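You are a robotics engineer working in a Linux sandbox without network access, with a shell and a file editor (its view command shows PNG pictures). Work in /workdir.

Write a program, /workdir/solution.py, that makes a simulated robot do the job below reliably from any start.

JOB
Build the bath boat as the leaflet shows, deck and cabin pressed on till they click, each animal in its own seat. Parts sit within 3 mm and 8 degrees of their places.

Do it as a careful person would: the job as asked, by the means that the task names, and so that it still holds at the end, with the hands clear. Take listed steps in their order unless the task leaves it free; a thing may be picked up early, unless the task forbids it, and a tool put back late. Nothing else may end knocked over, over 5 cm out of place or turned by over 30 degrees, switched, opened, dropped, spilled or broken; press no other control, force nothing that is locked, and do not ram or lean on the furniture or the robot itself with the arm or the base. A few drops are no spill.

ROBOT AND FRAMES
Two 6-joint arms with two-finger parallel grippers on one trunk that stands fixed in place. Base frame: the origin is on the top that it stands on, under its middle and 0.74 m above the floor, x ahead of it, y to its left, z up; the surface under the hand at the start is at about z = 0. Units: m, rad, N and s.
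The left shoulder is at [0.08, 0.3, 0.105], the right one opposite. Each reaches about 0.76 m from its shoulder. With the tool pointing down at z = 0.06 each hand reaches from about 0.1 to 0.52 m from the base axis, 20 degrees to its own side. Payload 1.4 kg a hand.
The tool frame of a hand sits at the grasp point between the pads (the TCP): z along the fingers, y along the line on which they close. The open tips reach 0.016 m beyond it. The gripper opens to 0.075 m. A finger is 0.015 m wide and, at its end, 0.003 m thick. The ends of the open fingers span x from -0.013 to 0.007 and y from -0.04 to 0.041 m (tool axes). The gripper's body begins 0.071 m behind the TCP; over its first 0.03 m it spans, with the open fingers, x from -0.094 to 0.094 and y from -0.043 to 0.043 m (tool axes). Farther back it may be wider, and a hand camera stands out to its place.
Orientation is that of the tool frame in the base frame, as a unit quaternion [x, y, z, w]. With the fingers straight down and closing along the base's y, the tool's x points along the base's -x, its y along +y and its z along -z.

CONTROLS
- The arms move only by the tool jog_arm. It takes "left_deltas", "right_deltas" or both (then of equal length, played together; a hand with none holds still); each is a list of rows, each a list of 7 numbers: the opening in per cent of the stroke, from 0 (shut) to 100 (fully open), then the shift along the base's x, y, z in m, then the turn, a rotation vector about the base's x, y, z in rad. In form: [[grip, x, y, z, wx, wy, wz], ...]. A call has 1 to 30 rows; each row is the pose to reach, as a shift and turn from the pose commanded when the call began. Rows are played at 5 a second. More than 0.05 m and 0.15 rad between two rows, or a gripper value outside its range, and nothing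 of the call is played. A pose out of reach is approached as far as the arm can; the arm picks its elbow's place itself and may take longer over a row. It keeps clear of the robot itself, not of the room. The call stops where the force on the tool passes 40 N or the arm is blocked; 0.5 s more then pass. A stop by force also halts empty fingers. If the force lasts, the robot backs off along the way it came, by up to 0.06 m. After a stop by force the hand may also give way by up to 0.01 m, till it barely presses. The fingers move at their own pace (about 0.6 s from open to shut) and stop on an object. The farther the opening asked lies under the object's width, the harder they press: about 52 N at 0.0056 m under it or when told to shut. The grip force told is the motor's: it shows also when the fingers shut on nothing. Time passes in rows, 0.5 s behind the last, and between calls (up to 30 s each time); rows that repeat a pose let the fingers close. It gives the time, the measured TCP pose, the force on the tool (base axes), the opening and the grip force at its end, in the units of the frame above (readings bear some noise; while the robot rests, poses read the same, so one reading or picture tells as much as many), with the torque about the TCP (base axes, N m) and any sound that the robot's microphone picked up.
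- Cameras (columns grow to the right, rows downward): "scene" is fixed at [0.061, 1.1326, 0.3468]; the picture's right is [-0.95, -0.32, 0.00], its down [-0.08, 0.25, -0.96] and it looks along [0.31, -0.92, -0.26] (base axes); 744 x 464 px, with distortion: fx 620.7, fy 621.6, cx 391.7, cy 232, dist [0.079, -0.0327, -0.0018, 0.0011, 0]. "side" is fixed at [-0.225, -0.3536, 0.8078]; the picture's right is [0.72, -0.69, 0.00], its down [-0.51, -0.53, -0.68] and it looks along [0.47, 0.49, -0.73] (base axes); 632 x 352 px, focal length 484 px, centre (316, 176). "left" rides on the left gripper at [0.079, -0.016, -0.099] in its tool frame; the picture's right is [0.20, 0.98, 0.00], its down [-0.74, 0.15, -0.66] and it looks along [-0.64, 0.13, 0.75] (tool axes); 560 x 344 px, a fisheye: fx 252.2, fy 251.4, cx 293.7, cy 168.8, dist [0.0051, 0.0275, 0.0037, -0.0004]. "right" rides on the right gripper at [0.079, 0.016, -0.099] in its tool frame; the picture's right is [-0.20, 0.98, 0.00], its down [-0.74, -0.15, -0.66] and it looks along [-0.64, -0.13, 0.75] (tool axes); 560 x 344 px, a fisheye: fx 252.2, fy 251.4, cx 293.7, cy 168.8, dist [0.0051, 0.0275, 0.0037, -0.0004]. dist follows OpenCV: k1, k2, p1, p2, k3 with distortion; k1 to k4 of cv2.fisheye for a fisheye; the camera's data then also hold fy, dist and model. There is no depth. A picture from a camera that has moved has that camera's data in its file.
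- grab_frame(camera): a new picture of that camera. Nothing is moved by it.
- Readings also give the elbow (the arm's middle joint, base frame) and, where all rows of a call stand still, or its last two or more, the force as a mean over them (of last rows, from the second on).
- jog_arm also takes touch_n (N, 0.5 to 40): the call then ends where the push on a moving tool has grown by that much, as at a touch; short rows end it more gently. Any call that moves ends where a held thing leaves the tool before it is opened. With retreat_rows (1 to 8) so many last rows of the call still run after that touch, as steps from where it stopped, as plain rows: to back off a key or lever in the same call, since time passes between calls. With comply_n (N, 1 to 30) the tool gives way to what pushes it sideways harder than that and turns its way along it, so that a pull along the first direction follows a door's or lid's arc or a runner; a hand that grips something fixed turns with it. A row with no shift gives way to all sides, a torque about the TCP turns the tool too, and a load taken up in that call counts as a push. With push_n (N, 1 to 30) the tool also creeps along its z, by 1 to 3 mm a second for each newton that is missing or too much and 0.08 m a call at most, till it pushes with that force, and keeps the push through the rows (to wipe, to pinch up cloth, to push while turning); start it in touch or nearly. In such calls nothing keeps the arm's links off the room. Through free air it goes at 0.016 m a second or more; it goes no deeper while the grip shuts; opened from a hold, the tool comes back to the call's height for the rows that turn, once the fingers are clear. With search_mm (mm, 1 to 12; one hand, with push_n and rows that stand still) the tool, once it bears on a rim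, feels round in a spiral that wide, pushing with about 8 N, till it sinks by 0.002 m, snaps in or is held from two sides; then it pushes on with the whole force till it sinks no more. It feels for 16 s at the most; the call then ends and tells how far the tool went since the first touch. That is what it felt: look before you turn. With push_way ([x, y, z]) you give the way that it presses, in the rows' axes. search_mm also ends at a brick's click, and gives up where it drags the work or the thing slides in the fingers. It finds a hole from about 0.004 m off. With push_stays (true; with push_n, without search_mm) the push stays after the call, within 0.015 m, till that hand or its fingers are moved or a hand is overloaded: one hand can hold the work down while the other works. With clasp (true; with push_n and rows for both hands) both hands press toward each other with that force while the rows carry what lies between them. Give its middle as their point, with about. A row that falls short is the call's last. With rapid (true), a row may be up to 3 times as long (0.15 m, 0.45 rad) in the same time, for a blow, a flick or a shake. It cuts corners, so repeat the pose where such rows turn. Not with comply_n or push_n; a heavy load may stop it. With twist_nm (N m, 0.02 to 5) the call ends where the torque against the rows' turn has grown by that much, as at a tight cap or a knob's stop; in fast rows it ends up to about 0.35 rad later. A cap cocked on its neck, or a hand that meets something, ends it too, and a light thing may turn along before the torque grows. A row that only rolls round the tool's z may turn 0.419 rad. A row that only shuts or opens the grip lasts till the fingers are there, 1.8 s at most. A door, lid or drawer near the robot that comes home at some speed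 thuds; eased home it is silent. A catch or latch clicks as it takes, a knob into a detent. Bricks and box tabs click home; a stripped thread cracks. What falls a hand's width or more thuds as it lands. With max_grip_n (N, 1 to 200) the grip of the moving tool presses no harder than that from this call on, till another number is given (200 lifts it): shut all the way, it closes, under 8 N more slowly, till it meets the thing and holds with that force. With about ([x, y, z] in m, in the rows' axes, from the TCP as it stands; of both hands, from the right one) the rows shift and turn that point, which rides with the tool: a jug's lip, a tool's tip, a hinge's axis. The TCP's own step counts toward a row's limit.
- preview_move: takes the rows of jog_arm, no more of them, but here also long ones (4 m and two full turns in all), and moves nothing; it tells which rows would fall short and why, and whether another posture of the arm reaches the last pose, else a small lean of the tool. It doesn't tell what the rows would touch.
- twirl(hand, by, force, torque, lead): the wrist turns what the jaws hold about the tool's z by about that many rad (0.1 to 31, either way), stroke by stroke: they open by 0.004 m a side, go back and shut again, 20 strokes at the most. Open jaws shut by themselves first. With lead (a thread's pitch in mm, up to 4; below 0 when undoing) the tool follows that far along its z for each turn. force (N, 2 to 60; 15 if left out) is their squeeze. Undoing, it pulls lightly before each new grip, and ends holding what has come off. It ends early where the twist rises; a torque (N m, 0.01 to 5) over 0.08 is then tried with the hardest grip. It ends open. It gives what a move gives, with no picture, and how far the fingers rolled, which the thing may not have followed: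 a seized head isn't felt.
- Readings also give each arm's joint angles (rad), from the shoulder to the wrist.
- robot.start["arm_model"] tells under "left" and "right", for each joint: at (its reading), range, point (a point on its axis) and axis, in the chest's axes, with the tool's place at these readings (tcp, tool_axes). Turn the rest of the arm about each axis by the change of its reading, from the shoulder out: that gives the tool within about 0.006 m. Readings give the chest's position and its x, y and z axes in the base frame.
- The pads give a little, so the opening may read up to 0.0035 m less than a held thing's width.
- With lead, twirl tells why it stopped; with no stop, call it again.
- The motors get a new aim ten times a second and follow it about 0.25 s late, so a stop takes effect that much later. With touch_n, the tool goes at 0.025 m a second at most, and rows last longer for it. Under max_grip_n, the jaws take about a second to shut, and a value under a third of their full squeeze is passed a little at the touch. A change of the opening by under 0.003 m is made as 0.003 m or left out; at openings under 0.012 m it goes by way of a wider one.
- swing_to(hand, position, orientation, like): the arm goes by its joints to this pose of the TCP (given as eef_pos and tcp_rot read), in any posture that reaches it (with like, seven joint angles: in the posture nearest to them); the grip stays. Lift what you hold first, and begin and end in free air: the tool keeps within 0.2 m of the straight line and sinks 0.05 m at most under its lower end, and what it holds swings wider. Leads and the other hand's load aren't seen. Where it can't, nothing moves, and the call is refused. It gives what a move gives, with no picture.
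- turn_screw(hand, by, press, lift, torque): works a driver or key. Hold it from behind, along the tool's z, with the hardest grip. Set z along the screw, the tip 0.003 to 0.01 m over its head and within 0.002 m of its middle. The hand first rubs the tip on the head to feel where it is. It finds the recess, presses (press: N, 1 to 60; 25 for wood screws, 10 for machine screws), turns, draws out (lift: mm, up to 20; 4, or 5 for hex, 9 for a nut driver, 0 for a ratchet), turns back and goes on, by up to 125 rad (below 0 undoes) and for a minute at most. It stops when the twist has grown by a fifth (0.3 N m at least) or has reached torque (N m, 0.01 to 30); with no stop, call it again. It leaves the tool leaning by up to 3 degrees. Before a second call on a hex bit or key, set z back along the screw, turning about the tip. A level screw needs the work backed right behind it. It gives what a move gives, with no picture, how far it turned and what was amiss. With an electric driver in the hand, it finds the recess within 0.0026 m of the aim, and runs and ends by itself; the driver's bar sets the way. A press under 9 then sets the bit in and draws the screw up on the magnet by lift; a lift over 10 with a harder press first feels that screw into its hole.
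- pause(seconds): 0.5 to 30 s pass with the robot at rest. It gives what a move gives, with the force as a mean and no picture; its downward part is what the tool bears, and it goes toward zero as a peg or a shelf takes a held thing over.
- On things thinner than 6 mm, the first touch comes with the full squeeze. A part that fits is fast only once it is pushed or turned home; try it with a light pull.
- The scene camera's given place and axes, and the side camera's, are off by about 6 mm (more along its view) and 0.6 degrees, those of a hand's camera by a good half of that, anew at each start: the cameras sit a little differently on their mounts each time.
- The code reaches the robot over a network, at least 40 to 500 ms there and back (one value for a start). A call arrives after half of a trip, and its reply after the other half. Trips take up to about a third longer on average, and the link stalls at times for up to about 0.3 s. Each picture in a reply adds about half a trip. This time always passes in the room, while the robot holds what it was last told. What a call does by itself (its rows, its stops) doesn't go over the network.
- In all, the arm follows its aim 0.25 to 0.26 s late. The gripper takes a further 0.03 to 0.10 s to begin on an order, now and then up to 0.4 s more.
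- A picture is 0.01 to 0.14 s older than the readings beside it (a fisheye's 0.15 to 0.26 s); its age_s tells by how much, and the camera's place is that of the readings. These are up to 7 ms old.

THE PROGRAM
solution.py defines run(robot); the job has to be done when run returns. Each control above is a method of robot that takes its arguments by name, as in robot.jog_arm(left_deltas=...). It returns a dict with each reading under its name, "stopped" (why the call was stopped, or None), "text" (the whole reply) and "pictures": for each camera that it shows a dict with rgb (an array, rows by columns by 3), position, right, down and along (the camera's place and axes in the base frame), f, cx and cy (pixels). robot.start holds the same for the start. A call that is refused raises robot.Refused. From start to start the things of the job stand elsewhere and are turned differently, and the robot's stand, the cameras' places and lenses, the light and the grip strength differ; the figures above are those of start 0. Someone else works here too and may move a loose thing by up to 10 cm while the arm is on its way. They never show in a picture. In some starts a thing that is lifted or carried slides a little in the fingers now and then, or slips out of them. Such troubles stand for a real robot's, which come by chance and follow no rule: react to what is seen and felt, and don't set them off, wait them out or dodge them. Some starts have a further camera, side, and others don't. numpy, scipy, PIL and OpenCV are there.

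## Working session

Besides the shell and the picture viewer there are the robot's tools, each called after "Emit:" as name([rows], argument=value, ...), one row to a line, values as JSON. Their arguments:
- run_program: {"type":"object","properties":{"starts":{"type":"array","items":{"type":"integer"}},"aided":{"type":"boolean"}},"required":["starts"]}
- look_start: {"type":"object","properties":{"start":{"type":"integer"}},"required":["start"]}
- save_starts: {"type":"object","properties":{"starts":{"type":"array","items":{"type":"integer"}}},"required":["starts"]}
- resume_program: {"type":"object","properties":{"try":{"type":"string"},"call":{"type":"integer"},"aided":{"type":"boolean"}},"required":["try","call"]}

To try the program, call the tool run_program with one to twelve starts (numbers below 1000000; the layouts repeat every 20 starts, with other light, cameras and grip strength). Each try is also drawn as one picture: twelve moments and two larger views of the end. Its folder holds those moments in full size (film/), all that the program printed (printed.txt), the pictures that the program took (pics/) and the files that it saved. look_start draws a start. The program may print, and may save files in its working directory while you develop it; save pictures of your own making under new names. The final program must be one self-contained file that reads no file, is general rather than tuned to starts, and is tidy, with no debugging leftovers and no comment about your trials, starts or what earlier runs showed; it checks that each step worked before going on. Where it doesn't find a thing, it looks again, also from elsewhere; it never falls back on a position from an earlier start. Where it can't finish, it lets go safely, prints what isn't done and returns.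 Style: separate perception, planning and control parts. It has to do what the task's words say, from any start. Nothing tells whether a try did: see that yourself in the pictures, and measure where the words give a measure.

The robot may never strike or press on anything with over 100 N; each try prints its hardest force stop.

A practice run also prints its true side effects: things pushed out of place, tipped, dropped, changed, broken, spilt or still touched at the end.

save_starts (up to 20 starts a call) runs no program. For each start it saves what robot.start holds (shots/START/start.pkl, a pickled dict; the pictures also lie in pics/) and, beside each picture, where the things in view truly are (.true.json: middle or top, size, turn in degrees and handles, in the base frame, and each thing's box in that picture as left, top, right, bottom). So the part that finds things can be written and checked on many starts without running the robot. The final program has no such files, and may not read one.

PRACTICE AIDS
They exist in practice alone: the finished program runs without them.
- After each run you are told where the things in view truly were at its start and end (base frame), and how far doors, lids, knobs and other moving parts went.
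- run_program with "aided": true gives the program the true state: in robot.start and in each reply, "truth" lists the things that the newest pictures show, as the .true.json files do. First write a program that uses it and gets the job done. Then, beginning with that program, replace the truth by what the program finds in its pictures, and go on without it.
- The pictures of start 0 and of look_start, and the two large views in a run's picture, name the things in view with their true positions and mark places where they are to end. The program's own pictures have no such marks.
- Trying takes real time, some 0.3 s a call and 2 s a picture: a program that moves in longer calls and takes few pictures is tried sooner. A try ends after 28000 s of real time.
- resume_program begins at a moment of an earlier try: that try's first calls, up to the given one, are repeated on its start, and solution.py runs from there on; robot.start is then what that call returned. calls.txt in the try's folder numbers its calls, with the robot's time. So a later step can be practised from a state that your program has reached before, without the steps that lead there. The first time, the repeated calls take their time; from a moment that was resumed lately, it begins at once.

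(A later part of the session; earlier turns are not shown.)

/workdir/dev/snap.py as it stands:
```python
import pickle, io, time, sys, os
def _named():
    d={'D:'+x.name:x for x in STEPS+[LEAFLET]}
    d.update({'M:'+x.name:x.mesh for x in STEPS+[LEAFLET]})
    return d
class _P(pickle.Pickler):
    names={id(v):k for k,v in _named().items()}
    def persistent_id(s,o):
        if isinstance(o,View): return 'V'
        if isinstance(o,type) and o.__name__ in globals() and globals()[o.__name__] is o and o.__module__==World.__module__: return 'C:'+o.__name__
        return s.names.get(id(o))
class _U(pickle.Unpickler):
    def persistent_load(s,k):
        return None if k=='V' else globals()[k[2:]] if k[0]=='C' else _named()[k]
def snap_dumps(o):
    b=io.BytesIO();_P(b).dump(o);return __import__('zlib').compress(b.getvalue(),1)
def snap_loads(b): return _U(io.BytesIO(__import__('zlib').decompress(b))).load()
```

```bash
cd /workdir && cat src/44_hops.py
```

```text
# ======================================================================================
# Planning: how a part gets to its seat
# ======================================================================================

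LIFT = 0.012  # how far a part is raised from the table, or stays above its entry, in transit
STANDOFF = 0.012  # how far from a part the fingertips wait
HOP_COST = 2.0


def seat_error(world, part):
    """The step from a part's seat to the part, in the seat's axes, its symmetry allowed for."""
    local, turns = invert(seat_of(world, part)) @ part.frame, part.design.turns
    yaw = wrap(heading(local) * turns) / turns if turns else 0
    return difference(local, pose(rot_z(heading(local) - yaw)))


def sits_well(world, part, leeway=1.0):
    """Whether a part is at its seat, as far as it can be told."""
    error = seat_error(world, part) / leeway
    doubt = np.diag(world.belief.doubt(part.jacobian_against(part.parent)))
    return (norm(error[:3]) < 2.2 * MM + math.sqrt(doubt[:3].max()) / 2
            and norm(error[3:] * [1, 1, 1.25]) < 5 * DEG + math.sqrt(doubt[3:].max()))


def raised(frames, height):
    return shift(z=height) @ frames


def backed(tools, distance):
    return pose(tools[..., :3, :3], tools[..., :3, 3] - tools[..., :3, 2] * np.asarray(distance)[..., None])


def strain(joints, balks=()):
    """How awkward postures are, the more so near one that an arm balked at; infinite out of bounds."""
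    room = np.minimum(joints - SAFE_LOW, SAFE_HIGH - joints)
    cost = np.sum(np.maximum(1 - room / [0.3, 0.3, 0.35, 0.1, 0.4, 0.3], 0) ** 2, -1)
    cost += 0.05 * joints[..., 5] ** 2 + 0.3 * (joints[..., 4] - np.pi / 2) ** 2
    cost += 20 * np.maximum(0.75 - joints[..., 2], 0)  # a nearly straight arm neither steers nor feels well
    cost += sum(4 * np.exp(-(norm((joints - balk) * JOINT_PACE) / 0.08) ** 2) for balk in balks)
    return np.where(np.all(room > 0, -1), cost, np.inf)


class Station:
    """A place where a part is picked up or put down, and what each grasp would cost there.

    It may also be a stack of places at which the part lies in the same way.
    """

    def __init__(self, world, part, frame, lift=LIFT, slack=PICK_SLACK, care=1.0):
        self.world, self.part, self.frame = world, part, frame
        self.lift, self.slack, self.care = lift, slack, care
        self.grasps = grasps_of(part.design)
        self.usable = self.grasps.clear_table(frame.reshape(-1, 4, 4)[0])
        self.gone, self.added = world.group(part), []  # things to think away, and bodies to think there

    def postures(self, arm, chosen):
        """The joints at the grasp, at the lift and at the standoff."""
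        tools = self.frame[..., None, :, :] @ self.grasps.tools[chosen]
        standoffs = self.grasps.depths[chosen] + 2 * STANDOFF
        return arm.joints_for(np.array([tools, raised(tools, self.lift), backed(tools, standoffs)]))

    def reach_costs(self, arm, chosen):
        upward = (self.frame[..., None, 2:3, :3] @ self.grasps.tools[chosen, :3, 2:3])[..., 0, 0]
        costs = strain(self.postures(arm, chosen), arm.balks).max(0) + 2.5 * self.care * (1 + upward)
        return np.where(self.usable[chosen], costs, np.inf)

    def bare_costs(self):
        """The cost of every grasp for the better arm, were nothing in the way."""
        return np.min([self.reach_costs(arm, slice(None)) for arm in self.world.arms.values()], 0)

    def costs(self, arm, chosen=None):
        """The cost of every grasp, or of the chosen ones, with all that stands around."""
        costs = np.full(len(self.grasps.tools), np.inf)
        chosen = np.flatnonzero(self.usable) if chosen is None else chosen
        costs[chosen] = self.reach_costs(arm, chosen)
        for width in np.unique(self.grasps.widths[np.isfinite(costs)]):
            same = np.flatnonzero(np.isfinite(costs) & (self.grasps.widths == width))
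            shut, wide = (self._room(arm, min(width + slack, STROKE)) for slack in (-1 * MM, self.slack))
            grasp, lift, standoff = self.postures(arm, same)
            gaps = np.ones(len(same))
            for room, postures in ((wide, grasp), (shut, grasp), (wide, standoff), (shut, lift)):
                left = gaps > TIGHT
                gaps[left] = np.minimum(gaps[left], room.clearance(postures[left]))
            costs[same] += np.where(gaps > TIGHT, 0.75 * (AMPLE / np.clip(gaps, TIGHT, AMPLE) - 1) ** 1.5, np.inf)
        return costs

    def least_cost(self):
        return min(np.min(self.costs(arm) + self.grasps.costs) for arm in self.world.arms.values())

    def _room(self, arm, width):
        room = Room(self.world, arm, width, without=[*self.gone, *self.world.arms.values()])
        room.bodies += self.added
        return room


def seat_station(world, part):
    station = Station(world, part, seat_of(world, part), part.design.entry * MM + 2 * LIFT, RELEASE_SLACK,
                      care=6.0 if part.design.clicks else 2.0)
    station.usable &= [station.grasps.pinch_of(k).seats for k in range(len(station.usable))]
    return station


@dataclasses.dataclass
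class Hop:
    """One pick and place. The two grasps differ by a turn of the part that changes nothing."""

    part: Thing
    arm: ArmModel
    pick: int
    place: int
    site: np.ndarray  # where the part is put on the table, or None for its seat
    cost: float


def cheapest(hops):
    possible = [hop for hop in hops if hop is not None and np.isfinite(hop.cost)]
    return min(possible, key=lambda hop: hop.cost, default=None)


def best_hop(part, arm, pick_costs, place_costs, site=None):
    grasps = grasps_of(part.design)
    totals = pick_costs + grasps.shared(place_costs) + grasps.costs
    pick = np.argmin(totals)
    place = np.argmin(np.where(grasps.families == grasps.families[pick], place_costs, np.inf))
    return Hop(part, arm, pick, place, site, totals[pick])


def free_sites(world, part, rest, spacing=0.025):
    """Poses on the table, lying as in `rest`, that leave room around a part, and how cramped each is."""
    x, y = np.meshgrid(np.arange(-0.1, 0.7, spacing), np.arange(-0.7, 0.7, spacing))
    spots = np.c_[x.ravel(), y.ravel(), np.zeros(x.size)]
    spots = spots[world.table.surely_inside(spots, world.things) > 0.01]
    turns = np.arange(0, 360 // (part.design.turns or 360) if rest[2, 2] > 0.97 else 360, 15) * DEG
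    sites = pose(rot_z(turns), spots[:, None]).reshape(-1, 4, 4) @ rest
    probes = load_probes(part.mesh)[:, :3]
    outline = probes[np.unique((carry(rest, probes)[:, :2] / 0.016).round() + 0.0, axis=0, return_index=True)[1]]
    points = carry(sites, outline)[..., :2]
    gaps = world.table.surely_inside(points, world.things).min(1) + 0.055
    room = np.full(len(sites), 0.07)
    bodies = [(thing.mesh, thing.frame, thing.root.name in ("hull", "leaflet"))
              for thing in world.things if thing.root is not part]
    bodies += [(LINKS[0], arm.links[0], False) for arm in world.arms.values()] + [(POST, np.eye(4), True)]
    for tall in (False, True):
        taken = np.concatenate([carry(frame, load_probes(mesh)[:, :3]) for mesh, frame, kind in bodies if kind == tall])
        left = gaps > 0.022
        apart = cKDTree(taken[taken[:, 2] < 0.15, :2]).query(points[left], distance_upper_bound=0.12)[0].min(1)
        gaps[left], room[left] = np.minimum(gaps[left], apart), np.minimum(room[left], apart / (1 + 0.6 * tall))
    return sites[gaps > 0.022], 3 * (1 - room[gaps > 0.022] / 0.07) ** 2


def kindred(grasps, costs, most=30):
    """The grasps of the families that cost least, and of a sample of the others."""
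    order = np.argsort(costs + grasps.costs)[:np.isfinite(costs).sum()]
    families = list(dict.fromkeys(grasps.families[order]))
    families = families[:most // 2] + families[most // 2::max(2 * len(families) // most, 1)]
    return np.flatnonzero(np.isin(grasps.families, families))


def pick_costs(world, part):
    """For each arm, what each grasp costs as the part stands; in a hand, only its grasp counts."""
    if not part.held:
        station = Station(world, part, raised(part.frame, 0 if part.perched else -part.bottom))
        return {arm: station.costs(arm) + part.dislike[arm.side] for arm in world.arms.values()}
    gaps = grasps_of(part.design).gaps_from(invert(part.local))
    return {arm: np.where((gaps == gaps.min()) & (arm is part.parent), 0, np.inf) for arm in world.arms.values()}


def plan_hop(world, part):
    """The next hop on the cheapest way to a part's seat, straight or by way of the table."""
    grasps, arms = grasps_of(part.design), world.arms.values()
    picks = pick_costs(world, part)
    seats = {arm: seat_station(world, part).costs(arm) + part.dislike[arm.side] for arm in arms}
    straight = cheapest(best_hop(part, arm, picks[arm], seats[arm]) for arm in arms)
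    picking, seating = (min(np.min(costs[arm] + grasps.costs) for arm in arms) for costs in (picks, seats))
    if straight and straight.cost <= picking + seating + HOP_COST or picking + seating == np.inf:
        return straight
    roundabout = np.where(grasps.clear_table(np.eye(4)), seating + 3 * HOP_COST, np.inf)
    onward = {arm: np.minimum(seats[arm], roundabout) for arm in arms}
    rests = [np.eye(4)] + [part.rest] * bool(part.rest[2, 2] < 0.97)
    return cheapest([straight] + [hop_to_table(world, part, rest, picks, onward) for rest in rests])


def hop_to_table(world, part, rest, picks, onward):
    """The best hop to a site, given what each arm's grasps cost before it and after it."""
    sites, crowding = free_sites(world, part, rest)
    if len(sites) == 0:
        return None
    stations = Station(world, part, sites)
    grasps, barred = stations.grasps, stations.grasps.shared(np.where(stations.usable, 0, np.inf))
    ends = [{arm: (costs, kindred(grasps, costs + barred)) for arm, costs in end.items()} for end in (picks, onward)]
    hopes, best = HOP_COST + crowding + sum(hopes_at(stations, end) for end in ends), None
    for _ in range(30):
        k = np.argmin(hopes)
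        if hopes[k] >= (best.cost - 0.3 if best else np.inf):
            break
        station = Station(world, part, sites[k])
        there, further = (cheapest(best_hop(part, arm, costs, station.costs(arm, chosen), sites[k])
                                   for arm, (costs, chosen) in end.items()) for end in ends)
        if there and further:
            there.cost += further.cost + HOP_COST + crowding[k]
            best = cheapest([best, there])
        hopes += np.exp(-norm(difference(sites, sites[k]) * [30, 30, 30, 2, 2, 2]))
        hopes[k] = np.inf
    return best


def hopes_at(stations, end):
    """For a stack of sites, the least that a hop between each and one end can cost."""
    grasps, hopes = stations.grasps, np.full(len(stations.frame), np.inf)
    for arm, (costs, chosen) in end.items():
        for family in np.unique(grasps.families[chosen]):
            members = np.flatnonzero(grasps.families == family)
            usable = members[stations.usable[members]]
            here = stations.reach_costs(arm, usable).min(1, initial=np.inf)
            hopes = np.minimum(hopes, here + np.min(costs[members] + grasps.costs[members]))
    return hopes


def plan_clearing(world, part):
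    """A hop that takes a part to where there is room for it."""
    anyhow = dict.fromkeys(world.arms.values(), np.zeros(len(grasps_of(part.design).tools)))
    return hop_to_table(world, part, part.rest, pick_costs(world, part), anyhow)


def boxed_in(world, part):
    """Whether the growing boat will make a loose part much harder to pick up than it is now."""
    hull, earlier = world.parts["hull"], STEPS[1:STEPS.index(part.design)]
    near = 0.1 if Station(world, part, part.frame).bare_costs().min() < 0.6 else 0.25
    if hull.mesh.distance(carry(invert(hull.frame), part.frame[:3, 3])) > near:
        return False
    later = Station(world, part, part.frame)
    later.gone += [world.parts[design.name] for design in earlier]
    later.added += [(design.mesh, hull.frame @ nominal_frame(design), 0) for design in earlier]
    return later.least_cost() > Station(world, part, part.frame).least_cost() + HOP_COST


def hindrances(world, part):
    """The loose parts near a part or its seat, the nearest first."""
    places = np.array([part.frame[:3, 3], seat_of(world, part)[:3, 3]])
    gaps = {other: other.mesh.distance(carry(invert(other.frame), places)).min()
            for other in world.parts.values() if other.loose and other.design.base and other is not part}
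    return sorted((other for other in gaps if gaps[other] < 0.1), key=gaps.get)


def nominal_frame(design):
    """Where a part belongs, in the hull's frame."""
    if design.base is None:
        return np.eye(4)
    base = next(other for other in STEPS if other.name == design.base)
    return nominal_frame(base) @ shift(*np.array(design.seat) * MM)


def obstruction(world, part, berths):
    """How much harder the hull makes it to pick up a part, for each of a stack of hull poses."""
    grasps, probes = grasps_of(part.design), np.r_[PALM_PROBES, camera_probes(0), finger_probes(0.04)[::8]]
    costs = Station(world, part, part.frame).bare_costs() + grasps.costs
    order = np.argsort(costs)[:np.isfinite(costs).sum()]
    extra = np.full(len(berths), 15.0)
    for k in order[np.unique((np.linspace(0, 1, 25) ** 2 * len(order) * 0.99).astype(int))[:len(order)]]:
        points = carry(part.frame @ grasps.tools[k], probes[:, :3])
        low = points[:, 2] < max(0.06, points[:, 2].min() + 1 * MM)
        gaps = gaps_to(world.parts["hull"].mesh, berths, points[low], probes[low, 3])
        extra = np.minimum(extra, costs[k] - costs[order[0]] + np.interp(gaps, (3 * MM, 15 * MM), (15, 0)))
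    return extra


def build_costs(world, berths):
    """Roughly what it would cost to build the boat, for each of a stack of hull poses."""
    total = np.zeros(len(berths))
    towers = [(POST, np.eye(4))] + [(SHOULDER_SPACE, arm.links[0]) for arm in world.arms.values()]
    towers += [(LEAFLET.mesh, world.leaflet.frame)] * world.leaflet.found
    for part in world.parts.values():
        if part.loose and part.design.base:
            grasps, seats = grasps_of(part.design), berths @ nominal_frame(part.design)
            pinch, lean, depth, way = grasps.kinds.T
            plain = np.flatnonzero((grasps.costs < 0.45) & np.isin(lean, (-30, 0, 30)) & (way % 45 == 0)
                                   & (depth == [grasps.pinches[int(k)].depths[0] for k in pinch]))
            picks = {arm: np.full(len(grasps.costs), np.inf) for arm in world.arms.values()}
            for arm, costs in picks.items():
                costs[plain] = Station(world, part, part.frame).reach_costs(arm, plain)
            station = Station(world, part, seats, care=6.0 if part.design.clicks else 2.0)
            straight = hopes_at(station, {arm: (costs, plain) for arm, costs in picks.items()})
            seating = hopes_at(station, {arm: (np.zeros(len(costs)), plain) for arm, costs in picks.items()})
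            picking = min(3, *(costs.min() for costs in picks.values()))
            total += np.minimum(np.minimum(straight, picking + HOP_COST + seating), 15)
            total += obstruction(world, part, berths)
            apart = world.parts["hull"].mesh.distance(carry(invert(berths), part.frame[None, :3, 3]))[:, 0]
            total += HOP_COST * np.clip(2 - (apart - part.mesh.radius / 2) / 0.03, 0, 1)
            for mesh, frame in towers:
                total += 40 * (0.14 - gaps_to(mesh, frame, seats[:, None, :3, 3] + 0.06 * UP, 0, 0.14))
    return total


def plan_berth(world, hull):
    """A hop that takes the hull to where the boat is clearly easier to build, or None."""
    grasps, picks = grasps_of(hull.design), pick_costs(world, hull)
    sites, crowding = free_sites(world, hull, np.eye(4))
    if len(sites) == 0:
        return None
    end = {arm: (costs, kindred(grasps, costs)) for arm, costs in picks.items()}
    moving = hopes_at(Station(world, hull, sites), end) + crowding
    fair = RANDOM.permutation(np.flatnonzero(np.isfinite(moving)))[:900]
    totals = build_costs(world, np.r_[hull.frame[None], sites[fair]])
    staying, totals = np.inf if hull.held else totals[0], totals[1:] + moving[fair]
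    note("berth", round(staying, 1), len(fair), np.sort(totals)[:3].round(1))
    for k in fair[np.argsort(totals)[:min(20, np.sum(totals < staying - 2 * HOP_COST))]]:
        station = Station(world, hull, sites[k])
        hop = cheapest(best_hop(hull, arm, costs, station.costs(arm, chosen), sites[k])
                       for arm, (costs, chosen) in end.items())
        if hop:
            return hop
    return None
```

```bash
cd /workdir && ls dev | head -100; cat dev/build.py; ls runs | tail -12; ls runs/056_start330; wc -l runs/056_start330/calls.txt; cat runs/056_start330/printed.txt
```

```text
a.out
armdata.pkl
armfit.py
armfit2.py
b.out
ba.py
ba_init.py
build.py
chk.py
collect.py
common.py
crops.py
debug.py
det0.pkl
det10.pkl
e1.py
e130.py
e131.py
e132.py
e133.py
e134.py
e135.py
e140.py
e141.py
e142.py
e2.py
e3.py
e4.py
e5.py
e6.py
e7.py
ed.py
fake.py
finger.pkl
fitfinger.py
fr.py
icmd.py
inject.py
judge.py
kin0.py
lag.pkl
lay.py
lea0.pkl
lea1.pkl
lint.py
load.py
log.py
m.png
m304.png
m309.png
m315.png
m329.png
mont.py
noside.py
paint.pkl
pal0.py
par.pkl
rel.py
replay.py
see.py
shapes.py
snap.py
t1.py
t10.py
t100.py
t101.py
t102.py
t103.py
t104.py
t105.py
t106.py
t107.py
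t108.py
t11.py
t11b.out
t12.py
t13.py
t14.py
t15.py
t15b.out
t16.py
t17.py
t2.py
t20.py
t21.py
t22.py
t22a.out
t22b.out
t23.py
t24.py
t25.py
t26.py
t27.py
t28.py
t29.py
t3.py
t30.py
t31.py
t32.py
t33.py
import glob,sys,re
src='\n\n'.join(open(f).read().strip('\n')+'\n' for f in sorted(glob.glob('/workdir/src/*.py')))
if 'final' in sys.argv:
    src=re.sub(r'(?m)^ +note\(.*\n','',src)
    assert not re.search(r'\b(note|show6|hop_text|open)\(',src);compile(src,'solution.py','exec')
else:
    src="import os\nos.environ.setdefault('OPENBLAS_NUM_THREADS','1')\n"+src+'\n'+''.join(open('/workdir/dev/'+f).read() for f in ['tools.py','snap.py']+[a for a in sys.argv[1:]]+['debug.py'])
open('/workdir/solution.py','w').write(src);print(len(src.splitlines()),'lines')
054_start324
055_start325
055_start326
055_start327
055_start328
055_start329
056_start330
056_start331
056_start332
056_start333
056_start334
057_start330
calls.txt
film
film.png
pics
printed.txt
solution.py
658 runs/056_start330/calls.txt
At the ballast: the hull isn't seen where it was.
At the ballast: the hull isn't seen where it was.
At the ballast: the hull isn't seen where it was.
At the ballast: the ballast has slipped out.
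At the ballast: the ballast has slipped out.
At the ballast: the ballast doesn't sit right.
At the wheel: the wheel doesn't sit right.
At the wheel: the hull isn't seen where it was.
At the wheel: the hull isn't to be seen.
At the wheel: the hull isn't to be seen.
At the wheel: the hull isn't to be seen.
At the wheel: the hull isn't to be seen.
Not done: wheel, deck, hood, cabin, roof, aft funnel, fore funnel, mast, lifebuoy, lion, giraffe, fox
```

```bash
cd /workdir && cat src/34_fit.py src/50_driver.py
```

```text
# ======================================================================================
# Perception: fitting a model to a picture
# ======================================================================================

RANDOM = np.random.default_rng(0)


class Backdrop:
    """What the bodies that are already known hide or account for in a view."""

    STRIDE = 3

    def __init__(self, view, bodies):
        self.view, self.bodies = view, []
        columns, rows = (np.arange(1, n + 1, self.STRIDE) for n in (view.width, view.height))
        self.pixels = np.minimum(np.stack(np.meshgrid(columns, rows), -1),
                                 (view.width - 1, view.height - 1))
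        self.sight_lines = view.rays(self.pixels)
        self.depth = np.where(view.shows(self.pixels), np.inf, 0)
        self.taken = np.zeros(self.depth.shape, bool)
        self.add(bodies)

    @property
    def rays(self):
        return self.sight_lines @ self.view.pose[:3, :3].T

    def add(self, bodies, bare=True):
        """Bodies that may not be bare account only for the pixels that have their colours."""
        depth, paint, _ = (a.reshape(self.depth.shape) for a in cast_scene(
            bodies, self.view.pose[:3, 3], self.rays.reshape(-1, 3)))
        self.depth, self.bodies = np.minimum(self.depth, depth), self.bodies + bodies
        self.taken |= np.isfinite(depth) & bare
        for each in np.unique(paint[np.isfinite(depth)]):
            alike = self.view.gains(each, self.pixels) > 0
            self.taken |= ndimage.binary_dilation(paint == each, iterations=2) & alike

    def locate(self, points):
        """For points in the camera's frame: pixel, cell, and whether nothing hides them."""
        pixels = np.clip(self.view.project(points) + 0.5, 0, self.pixels[-1, -1]).astype(np.intp)
        cell = pixels[..., 1] // self.STRIDE, pixels[..., 0] // self.STRIDE
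        return pixels, cell, (self.depth[cell] > norm(points) - 4 * MM) & (points[..., 2] > 0)

    def shows(self, points):
        return self.locate(carry(invert(self.view.pose), points))[2]

    def table_votes(self, points):
        """1 for each point that shows the table's colour, -1 for another, 0 if it is hidden."""
        pixels, cell, shown = self.locate(carry(invert(self.view.pose), points))
        return np.sign(self.view.gains(TABLE, pixels)) * (shown & ~self.taken[cell])

    def scores(self, mesh, frames, unseen=0.0):
        """How many more pixels speak for each pose of a mesh than against it."""
        in_camera = invert(self.view.pose) @ frames
        points, paints, area = mesh.looks_from(invert(in_camera)[:, :3, 3])
        points = carry(in_camera, points)
        pixels, cell, shown = self.locate(points)
        gain = self.view.gains(paints, pixels)
        gain = np.where(self.taken[cell], np.minimum(gain, 0), gain)
        area = area[:, None] * (self.view.focal[0] / np.maximum(norm(points), 0.02)) ** 2
        own = np.mean((np.where(shown, gain, unseen) * area)[:, :INNER_POINTS], 1)
        spill = np.mean((np.where(shown, np.maximum(gain, 0), 0) * area)[:, INNER_POINTS:], 1)
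        return own - 0.8 * spill


def anneal(score, starts, noise, rounds=9, crowd=160, settle=np.asarray):
    """Climb from poses to the best-scoring ones, by random steps that shrink."""
    frames, scores = starts, score(starts)
    for scale in 0.68 ** np.arange(rounds):
        best = np.argsort(-scores)[:max(3, round(24 * scale))]
        frames, scores = frames[best], scores[best]
        steps = scale * RANDOM.standard_normal((crowd, 6)) * (RANDOM.random((crowd, 6)) < 0.7)
        tried = settle(nudge(frames[np.arange(crowd) % len(frames)], steps @ noise))
        frames, scores = np.concatenate([frames, tried]), np.r_[scores, score(tried)]
    return frames[np.argmax(scores)], scores.max()


def sighting(view, others, mesh, frame):
    """A mesh's sample points in a view: pixels, paints, which of them show, and its size in pixels."""
    eye = view.pose[:3, 3]
    points, paints, area = mesh.looks_from(carry(invert(frame), eye))
    points = carry(frame, points)
    pixels, distance = view.pixels(points), norm(points - eye)
    shown = view.shows(pixels)
    if shown.any():
        _, met, owner = cast_scene([(mesh, frame)] + others, eye, unit(points - eye))
        shown[:INNER_POINTS] &= owner[:INNER_POINTS] == 0
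        shown[INNER_POINTS:] &= owner[INNER_POINTS:] < 0
        paints = np.where(owner == 0, met, paints)
    size = area * np.mean((shown * (view.focal[0] / np.maximum(distance, 0.02)) ** 2)[:INNER_POINTS])
    return (pixels + 0.5).astype(np.intp), paints, shown, size


def blur(view, mesh, frame, prior):
    """A view's scale (px/m) at a mesh, and by how many pixels the mesh's outline may be off."""
    scale = view.focal[0] / max(norm(carry(frame, mesh.middle) - view.pose[:3, 3]), 0.1)
    return scale, scale * math.sqrt(np.trace(prior[:3, :3]) / 2 + np.trace(prior[3:, 3:]) * mesh.radius ** 2 / 3)


def align(view, others, bodies, prior):
    """The common move, within the prior of the first, that lays bodies on their colours in a view."""
    backdrop, start = Backdrop(view, others), bodies[0][1]
    sharpness, noise = np.linalg.inv(prior + spread(0.2, 0.1)), root(prior)
    sizes = [sighting(view, [], *body)[3] + 100 for body in bodies]

    def score(frames):
        steps, moves = difference(frames, start), frames @ invert(start)
        return (sum(backdrop.scores(mesh, moves @ frame) / size for (mesh, frame), size in zip(bodies, sizes))
                - 0.01 * np.sum(steps @ sharpness * steps, 1))

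    starts = nudge(start, 1.4 * RANDOM.standard_normal((500, 6)) @ noise)
    return anneal(score, starts, 0.6 * noise)[0] @ invert(start)


class Fit:
    """The pose at which a view shows a mesh, given a prior pose and covariance and other bodies."""

    def __init__(self, view, others, mesh, frame, prior, guess=None, reaches=None):
        self.view, self.others, self.mesh, self.start, self.prior = view, others, mesh, frame, prior
        self.frame = frame if guess is None else guess
        self.scale, off = blur(view, mesh, frame, prior)
        if guess is None and off > 3:
            self.frame = align(view, others, [(mesh, frame)], prior) @ frame
        for reach in reaches or ((5, 3, 2) if off > 1.5 else (3.5, 2)):
            self._follow_edges(reach)
        self._judge()

    def _follow_edges(self, reach):
        edges = Edges(self.view, self.others + [(self.mesh, self.frame)], len(self.others), reach)
        to_camera, axes = invert(self.view.pose), self.view.pose[:3, :3]
        error = math.hypot(0.3, 0.15 * MM * self.scale)
        for tolerance in np.geomspace(0.6 * reach, 0.7, 5):
            residuals, weights, slopes, _ = edges.pull(to_camera @ self.frame, tolerance)
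            slopes = slopes @ axes.T
            rows = np.c_[slopes, np.cross(edges.points @ self.frame[:3, :3].T, slopes)]
            weights = weights / (1 + weights.sum() / 60) / error ** 2
            self.information = rows.T * weights @ rows
            self.pull = (rows.T @ (weights * residuals)
                         + self.information @ difference(self.frame, self.start))
            self.step = self.prior @ np.linalg.solve(np.eye(6) + self.information @ self.prior, self.pull)
            self.frame = nudge(self.start, self.step)
        self.edges = edges
        self.outline, self.support = 4 * edges.weights.sum(), edges.support(to_camera @ self.frame)

    def _judge(self):
        pixels, paints, shown, self.size = sighting(self.view, self.others, self.mesh, self.frame)
        self.shown = shown[:INNER_POINTS].mean()
        inner, outer = (np.flatnonzero(shown & ((np.arange(len(shown)) < INNER_POINTS) == on))
                        for on in (True, False))
        self.fill = self.view.gains(paints[inner], pixels[inner]).sum() / max(len(inner), 1)
        self.on_table = (np.sum(self.view.gains(TABLE, pixels[outer]) > 0) + 1) / (len(outer) + 1)
        self.merit = self.size * (self.fill + self.support - 0.5)
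        self.surprise = self.step @ np.linalg.solve(self.prior + spread(0.1, 0.05), self.step)

    @property
    def good(self):
        """Whether the mesh is there. Clear edges make up for colours that a shadow has dulled."""
        return self.support > 0.28 and self.fill > 0.1 - 3 * (self.support - 0.28) and self.surprise < 30

    @property
    def plain(self):
        """Whether the mesh should be plain to see, were it there."""
        return self.shown > 0.6 and self.size > 250 and self.scale * MM > 0.55

    @property
    def weight(self):
        """How much this sighting counts towards believing in a thing."""
        return (min(self.scale * MM / 0.7, 1.3) * self.shown * np.clip(5 * self.support - 1.2, 0, 1.2)
                * np.clip(2.5 * self.on_table - 1, 0.2, 1))

    def painted(self):
        """The sum, over all pixels that the mesh covers, of how well they match its paints."""
        corners = self.view.pixels(carry(self.frame, self.mesh.corners))
        low, high = corners.min(0).astype(int), corners.max(0).astype(int) + 2
        stride = max(1, round(math.sqrt(np.prod(high - low)) / 60))
        pixels = np.mgrid[low[0]:high[0]:stride, low[1]:high[1]:stride].reshape(2, -1).T
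        pixels = pixels[self.view.shows(pixels)]
        _, paint, owner = cast_scene([(self.mesh, self.frame)] + self.others, self.view.pose[:3, 3],
                                     self.view.rays(pixels) @ self.view.pose[:3, :3].T)
        return self.view.gains(paint[owner == 0], pixels[owner == 0]).sum() * stride ** 2

    def evidence(self, prior):
        """The log likelihood, but for a constant, of what was seen under another prior."""
        information, pull = self.measurement()
        mixed = np.eye(6) + information @ prior
        return (pull @ prior @ np.linalg.solve(mixed, pull) - np.linalg.slogdet(mixed)[1]) / 2

    def measurement(self):
        """Information and pull, no surer than the models are exact."""
        floor = spread(0.12, 0.15 * MM / self.mesh.radius / DEG + 0.04)
        if self.mesh is LEAFLET.mesh:
            floor = spread(25, 4)
        elif self.mesh.mirrors:
            floor = 9 * floor + 6 * np.linalg.inv(self.information + np.linalg.inv(spread(5, 10)))
        trust = np.clip((self.support - 0.2) / 0.25, 0.2, 1) ** 2 / max(self.surprise / 10, 1)
        damping = trust * np.linalg.inv(np.eye(6) + self.information @ floor)
        return damping @ self.information, damping @ self.pull

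# ======================================================================================
# Control: the motors
# ======================================================================================


class Setback(Exception):
    """Something didn't go as planned; the step is taken up again from what is then seen."""

    def __init__(self, reason, gravity=1):
        super().__init__(reason)
        self.gravity = gravity


MISHAPS = (Setback, ValueError, IndexError, RuntimeError, cv2.error)  # with what a poor picture can lead to


class Driver:
    """Moves the arms through joint readings, commanding each joint ahead by its friction."""

    FRICTION = np.array([5.4, 7.6, 11.5, 1, 3.5, 9.3]) / 1000  # how far a joint trails its command
    LOAD_FRICTION = np.array([0, 1.36, 0, 6.5, 6.2, 0]) / 1000  # and how much more for each N m on it
    SAG = np.array([0, -2, -1.7, -8.5, 7.5, 0]) / 1000  # how far it trails whichever way it runs
    STIFFNESS = np.array([80, 80, 80, 10, 10, 10])  # N m / rad
    RUN_UP = np.array([9, 20, 18, 18, 12, 9]) / 1000  # how far a joint must run to stop as expected
    TOUCH = 13  # N; an upward force on an open hand that friction doesn't account for

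    def __init__(self, robot, world):
        self.robot, self.world = robot, world
        self.commands = {side: arm.joints for side, arm in world.arms.items()}
        self.grips = dict.fromkeys(SIDES, 100.0)
        self.ways = {side: np.zeros(6) for side in SIDES}  # the way in which each joint is driven
        self.runs = {side: np.ones(6) for side in SIDES}  # the same in the last approach
        self.sags = dict.fromkeys(SIDES, self.SAG)  # as learnt in this posture
        self.practice = dict.fromkeys(SIDES, 0)  # from how many approaches
        self.reply, self.heard = robot.start, ""

    def friction(self, arm):
        return self.FRICTION + self.LOAD_FRICTION * np.abs(arm.torques)

    def lead(self, arm, ways):
        """How far ahead of its goal each joint is commanded when it runs a given way."""
        return self.sags[arm.side] + ways * self.friction(arm)

    def look(self, camera):
        return self.world.observe(camera, self.robot.grab_frame(camera=camera)["pictures"][camera])

    def send(self, arm, commands):
        """Play joint commands; a stop before their end is a setback."""
        if np.isnan(commands).any():
            raise Setback("a pose is out of reach")
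        rows = [self.commands[arm.side]]
        for command in commands:
            rows += list(self._steps(arm.sign, rows[-1], command))
        for begin in range(0, len(rows) - 1, 20):
            played = np.array(rows[begin:begin + 21])
            tools = ideal_tool(arm.sign, played)
            deltas = np.c_[np.full(len(tools) - 1, self.grips[arm.side]), difference(tools[1:], tools[0])]
            try:
                self.reply = self.robot.jog_arm(**{arm.side + "_deltas": deltas.tolist()})
            except self.robot.Refused as refusal:
                raise Setback(f"a move of the {arm.side} arm was refused") from refusal
            self.heard += str(self.reply.get("heard", ""))
            self._keep_track(arm, played, tools)
            self._check(arm, played[-1])

    def _keep_track(self, arm, rows, tools):
        """Work out what the arms are now commanded to, also where a move didn't run to its end."""
        self.commands[arm.side] = rows[-1]
        short = re.search(r"row (\d+): .*short by ([\d.]+) m and ([\d.]+) rad", self.reply["text"])
        if self.reply["stopped"]:
            self.commands = {side: World.joints_in(self.reply, side) for side in SIDES}
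        elif short:
            last, joints = int(short[1]), World.joints_in(self.reply, arm.side)
            step = norm(difference(tools[last], tools[last - 1]).reshape(2, 3)) @ (1, 0.2)
            lack = min((float(short[2]) + 0.2 * float(short[3])) / (step + 1e-9), 1)
            self.commands[arm.side] = np.clip(rows[last] + lack * (rows[last - 1] - rows[last]),
                                              joints + self.lead(arm, -1.5), joints + self.lead(arm, 1.5))
        self.world.read(self.reply, self.commands)

    def _check(self, arm, asked):
        """Make sure that a move has ended as it should."""
        if arm.held and arm.width < arm.grip - 3 * MM:
            raise Setback(f"the {arm.held.name} has slipped out")
        if self.reply["stopped"]:
            raise Setback(f"the {arm.side} arm was stopped")
        if self.grips[arm.side] > 0 and self.reply[arm.side + "_wrist_force"][2] > self.TOUCH:
            arm.balks.append(arm.joints)
            raise Setback(f"the {arm.side} hand has come down on something")
        if np.abs(asked - self.commands[arm.side]).max() > 0.02:
            arm.balks.append(arm.joints)
            raise Setback(f"the {arm.side} arm fell short", 0.5)

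    @staticmethod
    def _steps(sign, start, end):
        for count in itertools.count(2):
            rows = np.linspace(start, end, count)
            tools = ideal_tool(sign, rows)
            steps = difference(tools[1:], tools[:-1])
            if norm(steps[:, :3]).max() < 0.042 and norm(steps[:, 3:]).max() < 0.125:
                return rows[1:]

    def follow(self, arm, rows):
        """Move through rows of readings."""
        ways, commands = self.ways[arm.side], []
        for step, row in zip(np.diff(rows, axis=0, prepend=arm.joints[None]), rows):
            ways[:] = np.where(np.abs(step) > 1e-4, np.sign(step), ways)
            commands.append(row + self.lead(arm, ways))
        self.send(arm, commands + commands[-1:])

    def travel(self, arm, goal, floor):
        """Go to a posture round all that is in the way. Tells whether there was a way."""
        room = Room.as_it_is(self.world, arm)
        for margin in (0.02, 0.012, 0.006, 0.003) if np.isfinite(goal).all() else ():
            route = room.route(arm.joints, goal, floor * margin / 0.02, margin)
            if route is not None:
                self.sags[arm.side], self.practice[arm.side] = self.SAG, 0
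                self.follow(arm, np.concatenate([np.linspace(a, b, int(norm((b - a) * JOINT_PACE) / 0.04) + 2)[1:]
                                                 for a, b in zip(route, route[1:])]))
                return True
        return False

    @staticmethod
    def line(arm, start, end, shares, ways):
        """The readings that take the tool along a straight line."""
        step = difference(end, start)
        return np.array([arm.fine_joints_for(nudge(start, share * step), ways) for share in shares])

    def glide(self, arm, end):
        """Move the tool in a straight line from where it is."""
        count = int(norm(end[:3, 3] - arm.frame[:3, 3]) / 0.007) + 2
        shares = np.r_[0, 0.02, np.linspace(0, 1, count)[1:]]
        rows = self.line(arm, arm.frame, end, shares, arm.drive)
        self.follow(arm, (rows - np.outer(1 - shares, rows[0] - arm.joints))[1:])

    def approach(self, arm, start, end, straight=0.0, learn=True):
        """Ease from `start` to `end`, each joint running one way, and learn from where it stops.

        Joints that have little to do take a run-up, which is over `straight` before the end.
        """
        side, length = arm.side, norm(end[:3, 3] - start[:3, 3])
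        rates = (arm.joints_for(end) - arm.joints_for(start)) / length
        self.runs[side] = ways = np.where(np.abs(rates) > 0.15, np.sign(rates), self.runs[side])
        times = np.linspace(0, 1, int(length / 0.007) + 7)
        shares = times ** 2 * (3 - 2 * times)
        rows = self.line(arm, start, end, shares, ways)
        run_up = np.maximum(self.RUN_UP - ways * (rows[-1] - rows[0]), 0)
        rows -= np.outer(np.maximum(1 - shares / (1 - straight / length), 0), ways * run_up)
        rows = ways * np.minimum.accumulate((ways * rows)[::-1])[::-1]
        count = int(norm(start[:3, 3] - arm.frame[:3, 3]) / 0.008) + 1
        back = self.line(arm, arm.frame, start, np.arange(1, count) / count, -ways).reshape(-1, 6)
        self.ways[side] = ways.copy()
        self.send(arm, [*(back + self.lead(arm, -ways * (np.abs(rates) > 0.15))),
                        *(rows[0] + self.lead(arm, share * ways) for share in (-1, -1, 0.5)),
                        *(np.r_[rows[1:], rows[-1:]] + self.lead(arm, ways))])
        if learn:
            note("overrun", ((arm.joints - rows[-1]) * 1000).round(), ways, show6(joint_twists(arm.sign, arm.links) @ (arm.joints - rows[-1])))
            self._learn(arm, arm.joints - rows[-1])

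    def _learn(self, arm, overrun):
        """Share an overrun out between the commands having drifted, the sag in this posture, and chance.

        Rows are relative, so what is lost of a move stays lost. That shows where a travel ends, in free air.
        """
        side = arm.side
        if not self.practice[side]:
            size = norm(joint_twists(arm.sign, arm.links) @ overrun / np.repeat([8 * MM, 2.7 * DEG], 3))
            drift = overrun * (size ** 2 + 0.15) / (size ** 2 + 1)
            self.commands[side], overrun = self.commands[side] + drift, overrun - drift
            self.world.read(self.reply, self.commands)
        self.practice[side] += 1
        chance = np.clip(overrun, -0.006, 0.006) * min(1 - 1 / (1 + self.practice[side]), 0.65)
        self.sags[side] = self.sags[side] - np.clip(overrun, -0.02, 0.02) + chance

    def carry_on(self, arm, start, end):
        """Go on along the line of the last approach, into touch or not."""
        ways = self.runs[arm.side]
        count = int(norm(end[:3, 3] - start[:3, 3]) / 0.002) + 2
        rows = self.line(arm, start, end, np.r_[np.linspace(0, 1, count)[1:], 1, 1], ways)
        self.send(arm, rows + self.lead(arm, ways))

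    def press(self, arm, point, force):
        """Bear straight down through a point, commanding each joint ahead by its share of the load."""
        load = -force * UP
        torques = np.r_[load, np.cross(point - arm.links[6, :3, 3], load)] @ joint_twists(arm.sign, arm.links)
        bend = torques / self.STIFFNESS
        goal = arm.joints + bend + self.lead(arm, np.clip(bend / self.friction(arm), -1, 1))
        self.send(arm, [*np.linspace(self.commands[arm.side], goal, 4)[1:], goal, goal])

    def relax(self, arm):
        """Stop pressing, and stay."""
        self.ways[arm.side] = np.zeros(6)
        self.send(arm, np.linspace(self.commands[arm.side], arm.joints + self.lead(arm, 0), 3)[1:])

    def set_fingers(self, arm, width):
        self.grips[arm.side] = float(np.clip(100 * width / STROKE, 0, 100))
        self.send(arm, [self.commands[arm.side]])
```

```bash
cd /workdir && cat dev/debug.py dev/snap.py dev/tools.py; echo ------; cat dev/inject.py; echo -----; cat dev/replay.py; echo ----; cat dev/load.py; echo; sed -n 1,12p runs/056_start330/calls.txt | cut -c1-250
```

```text
np.set_printoptions(precision=4,suppress=True,linewidth=170)
import builtins
def print(*a,**k):
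    with open('notes.txt','a') as f: builtins.print(*a,file=f)
    if str(a[0]).startswith(('Not done','The boat','cpu')): builtins.print(*a)
class _Log:
    def __init__(s,robot):
        s._r=robot;s.start=robot.start;s.Refused=robot.Refused;s.n=0;s.truth=None;s.log=[];s.t=0
    def __getattr__(s,name):
        def call(**kw):
            r=getattr(s._r,name)(**kw);s.n+=1;s.truth=r.get('truth',s.truth);s.t=r.get('time_s',s.t)
            s.log.append((s.n,name,kw,{k:v for k,v in r.items() if k!='pictures'}));return r
        return call
_observe=World.observe
def _obs(w,name,pic):
    os.makedirs('snap',exist_ok=True)
    votes=w.table.points;w.table.points=None;lv=w.leaflet_views,w.recent;w.leaflet_views=w.recent=[]
    open('snap/%03d_%s.pkl'%(LOG.n,name),'wb').write(snap_dumps((w,name,{k:v for k,v in pic.items() if k!='rgb'},LOG.truth)));w.table.points=votes;w.leaflet_views,w.recent=lv
    miss=set(w.missing);t=time.process_time();k=_observe(w,name,pic)
    print('    #%d %s t%.0f %.1fs fits:%s%s%s%s'%(LOG.n,name[0],LOG.t,time.process_time()-t,','.join('%s%d'%(x.name.split()[-1][:3],f.support*10) for x,f in k.fits.items()),
        ' DENIED '+','.join(x.name for x in k.denied) if k.denied else '',' NEW '+','.join(x.name for x in miss-set(w.missing)) if miss-set(w.missing) else '',
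        ' LOST '+','.join(x.name for x in set(w.missing)-miss) if set(w.missing)-miss else ''),flush=True)
    return k
World.observe=_obs
_run=run
def run(robot):
    global LOG
    LOG=_Log(robot)
    try: _run(LOG)
    finally:
        pickle.dump(LOG.log,open('log.pkl','wb'));print('cpu',round(time.process_time()),'calls',LOG.n,'rss',__import__('resource').getrusage(0).ru_maxrss//1024)
import pickle, io, time, sys, os
def _named():
    d={'D:'+x.name:x for x in STEPS+[LEAFLET]}
    d.update({'M:'+x.name:x.mesh for x in STEPS+[LEAFLET]})
    return d
class _P(pickle.Pickler):
    names={id(v):k for k,v in _named().items()}
    def persistent_id(s,o):
        if isinstance(o,View): return 'V'
        if isinstance(o,type) and o.__name__ in globals() and globals()[o.__name__] is o and o.__module__==World.__module__: return 'C:'+o.__name__
        return s.names.get(id(o))
class _U(pickle.Unpickler):
    def persistent_load(s,k):
        return None if k=='V' else globals()[k[2:]] if k[0]=='C' else _named()[k]
def snap_dumps(o):
    b=io.BytesIO();_P(b).dump(o);return __import__('zlib').compress(b.getvalue(),1)
def snap_loads(b): return _U(io.BytesIO(__import__('zlib').decompress(b))).load()
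TRUE_NAME={'hull':'boat hull','ballast':'ballast weight','wheel':'paddle wheel','deck':'boat deck','hood':'wheel hood','cabin':'boat cabin','roof':'cabin roof','aft funnel':'boat funnel','fore funnel':'boat funnel','mast':'flag mast','lifebuoy':'toy lifebuoy','lion':'toy lion','giraffe':'toy giraffe','fox':'toy fox','leaflet':'boat leaflet'}
TRUE_OFF={'mast':-8.5,'lion':0,'fox':3,'giraffe':2.5}
def true_frame(name,t):
    R=rot_z(np.radians(t['yaw']+(90 if name=='leaflet' else 0)))
    return pose(R,np.array([*t['centre'][:2],t['centre'][2]-t['size'][2]/2])-R[:,0]*TRUE_OFF.get(name,0)*MM)
def true_frames(things):
    out={};things=list(things)
    for n,tn in TRUE_NAME.items():
        for t in things:
            if t['name']==tn: out[n]=true_frame(n,t);things.remove(t);break
    return out
def shot_truth(i):
    T={}
    for f in glob.glob(f'/workdir/shots/{i}/pics/*.true.json'):
        for t in json.load(open(f))['things']: T[(t['name'],tuple(t['centre']))]=t
    out=true_frames([t for k,t in sorted(T.items())])
    for f in out.values(): f[2,3]=0
    return out
def shot_start(i): return pickle.load(open(f'/workdir/shots/{i}/start.pkl','rb'))
def canvas(v,scale=1):
    im=np.clip(255*(v.colour*np.array([112,130,146])/190.)**.8,0,255).astype(np.uint8)[:,:,::-1]
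    return cv2.resize(im,None,fx=scale,fy=scale,interpolation=cv2.INTER_CUBIC)
def overlay(v,bodies,idx=None,scale=3):
    im=canvas(v,scale)
    for i in (range(len(bodies)) if idx is None else idx):
        e=Edges(v,bodies,i,2,most=3000);r,w,_,_=e.pull(invert(v.pose)@bodies[i][1],.8)
        for u,ww in zip(e.pixels,w/e.weights): cv2.circle(im,tuple(((u+.5)*scale*16-8).round().astype(int)),10,(0,255,0) if ww>.3 else (255,0,255),-1,cv2.LINE_AA,4)
    return im
def tile(ims,cols):
    ims=list(ims)
    while len(ims)%cols: ims.append(ims[0]*0)
    return np.vstack([np.hstack(ims[k:k+cols]) for k in range(0,len(ims),cols)])
def show6(d): return '[%.1f %.1f %.1f | %.1f %.1f %.1f]'%(*(d[:3]/MM),*(d[3:]/DEG))
def part_errors(w,T,names=None):
    out=[]
    for n,p in w.parts.items():
        if names and n not in names: continue
        if not p.root.found: out.append(n+':--');continue
        c=[k for k in T if k.split()[-1]==n.split()[-1]]
        if not c: continue
        f=p.frame;k=min(c,key=lambda k:norm(T[k][:2,3]-f[:2,3]));tu=p.design.turns
        d=(f[:3,3]-T[k][:3,3])/MM;a=wrap((heading(f)-heading(T[k]))*tu)/tu/DEG if tu else 0
        out.append('%s(%.0f,%.0f;%.0f)'%(n.split()[-1][:4],d[0],d[1],a))
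    return ' '.join(out)
def true_world(i):
    s=shot_start(i);w=World(s);T=shot_truth(i)
    for n,f in T.items():
        t=w.leaflet if n=='leaflet' else w.parts[n];t.put(None,f,lying(1,1));t.found=True
    pts=np.array([f[:2,3] for n,f in T.items()]+[(0.06,.3),(0.06,-.3),(0,0)])
    pts=(pts[:,None]+rot_z(np.arange(8)*np.pi/4)[:,:2,0]*.08).reshape(-1,2)
    w.table.sides=ConvexHull(pts).equations
    return w
def hop_text(w,p,h):
    if h is None: return 'NONE'
    g=grasps_of(p.design);t=p.frame@g.tools[h.pick]
    return '%s w%.0f tilt%.0f r%.2f c%.1f%s'%(h.arm.side[0],g.widths[h.pick]/MM,np.degrees(np.arccos(-t[2,2])),norm(t[:2,3]-h.arm.foot[:2,3]),h.cost,'' if h.site is None else ' via(%.2f,%.2f)'%tuple(h.site[:2,3]))
def run_dir(r): return sorted(glob.glob('/workdir/runs/%s*'%r))[0]
def snap(r,n,cam='*'):
    from PIL import Image
    f=sorted(glob.glob(run_dir(r)+'/snap/%03d_%s.pkl'%(n,cam)))[0];w,name,pic,truth=snap_loads(open(f,'rb').read())
    w.table.points=TableMap().points;w.leaflet_views=[];w.recent=[];pic['rgb']=np.array(Image.open(pic_file(r,n,name)).convert('RGB'));return w,name,pic,truth
def snaps(r): return sorted({int(os.path.basename(f).split('_')[0]) for f in glob.glob(run_dir(r)+'/snap/*.pkl')})
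def crop_at(im,uv,size):
    x,y=np.clip((np.array(uv)-size/2).astype(int),0,[im.shape[1]-size,im.shape[0]-size]);return im[y:y+size,x:x+size].copy()
def pic_file(r,n,name):
    if n==0: return run_dir(r)+'/pics/000_%s.png'%name
    fs=sorted(glob.glob(run_dir(r)+'/pics/*.png'),key=lambda f:int(os.path.basename(f).split('_')[0]))
    ns=[k for k in snaps(r) if k];return fs[len(fs)-len(ns)+ns.index(n)]
def note(*a): a[0] and print('   ',*a,flush=True)
def gap_list(w,arm,q,room=None,n=4):
    room=room or Room.as_it_is(w,arm);names={id(t.mesh):t.name for t in w.things};out=[]
    links=arm.links_at(q[None]);hand=carry(links[:,6],room.hand[:,:3]);sets={'hand':(hand,room.hand[:,3])}
    for j,pr in LINK_PROBES.items(): sets['L%d'%j]=(carry(links[:,j],pr[:,:3]),pr[:,3])
    for sn,(pts,rad) in sets.items():
        for mesh,frame,margin in room.bodies: out.append((gaps_to(mesh,frame,pts,rad,0.08)[0],sn,names.get(id(mesh),'robot'),margin))
        out.append((np.min(w.before_wall(pts)-rad),sn,'wall',0.02))
    front=room.hand[:,2]>-0.13
    for j in range(4): out.append((gaps_to(LINKS[j],links[:,j],hand[:,front],room.hand[front,3],.08)[0],'hand','self%d'%j,0))
    out.sort(key=lambda o:guarded(o[0],o[3]));return ', '.join('%.0f %s-%s'%(o[0]*1000,*o[1:3]) for o in out[:n])
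_snap0=snap
def snap(*a):
    o=_snap0(*a)
    for p in o[0].parts.values():
        if not hasattr(p,'stray'): p.stray=0.14*p.may_lie
    return o
Driver.push_on=lambda s,arm: s.reply.get(arm.side + "_mean force", s.reply[arm.side + "_wrist_force"])[2]
------
import sys
FAULT=dict(left=3,p=0.3,rng=np.random.default_rng(int(time.time())))
_follow0=Driver.follow
def _follow1(s,arm,rows):
    rng=FAULT['rng']
    if arm.held and sys._getframe(1).f_code.co_name=='travel' and len(rows)>3 and FAULT['left']>0 and rng.random()<FAULT['p']:
        FAULT['left']-=1;k=rng.integers(1,len(rows)+1)
        _follow0(s,arm,rows[:k]);note('INJECT',arm.held.name,(arm.held.frame[:3,3]/MM).round())
        s.set_fingers(arm,arm.grip+0.014);s.set_fingers(arm,0)
    _follow0(s,arm,rows)
Driver.follow=_follow1
-----
# replay.py RUN START [noside]: feeds the logged replies to the current sources; prints memory
from load import *
import load,resource
from PIL import Image
load.note=lambda *a:0
r=sys.argv[1];log=pickle.load(open(run_dir(r)+'/log.pkl','rb'))
class Done(BaseException): pass
class R:
    Refused=type('Refused',(Exception,),{})
    start=pickle.load(open('/workdir/shots/%s/start.pkl'%sys.argv[2],'rb'));n=0;peak=0
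    def call(s,name,**kw):
        if s.n>=len(log): raise Done
        n,nm,k,rep=log[s.n];s.n+=1
        if nm!=name or list(k)!=list(kw): print('diverged',n);raise Done
        rep=dict(rep)
        if name=='grab_frame':
            w,cam,pic,truth=snap(r,n);rep['pictures']={cam:pic}
        if rss()[0]>s.peak+15 or n%100==0: s.peak=rss()[0];print(n,name,rss(),flush=True)
        return rep
    def jog_arm(s,**kw): return s.call('jog_arm',**kw)
    def grab_frame(s,**kw): return s.call('grab_frame',**kw)
if 'noside' in sys.argv: R.start['pictures'].pop('side',None)
b=Builder(R())
try: b.build()
except Done: pass
print('end',rss())
import gc,collections
gc.collect();print('after gc',rss(),collections.Counter(type(o).__name__ for o in gc.get_objects() if type(o).__name__ in('View','Mesh','Backdrop','Fit','Look','Room','Station')))
----
import os
os.environ.setdefault('OPENBLAS_NUM_THREADS','1')
import pickle,json,glob,time,sys
def _load(*files):
    for f in files: exec(compile(open(f if f[0]=='/' else '/workdir/'+f).read(),f,'exec'),globals())
_load(*sorted(glob.glob('/workdir/src/*.py')))
np.set_printoptions(precision=4,suppress=True,linewidth=170)
_load('dev/tools.py','dev/snap.py')

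1 21.9 s jog_arm
2 22.3 s grab_frame
3 29.7 s jog_arm
4 30.1 s grab_frame
5 39.0 s jog_arm
6 39.4 s grab_frame
7 47.0 s jog_arm
8 47.3 s grab_frame
9 54.8 s jog_arm
10 55.1 s grab_frame
11 64.4 s jog_arm
12 69.3 s jog_arm
```

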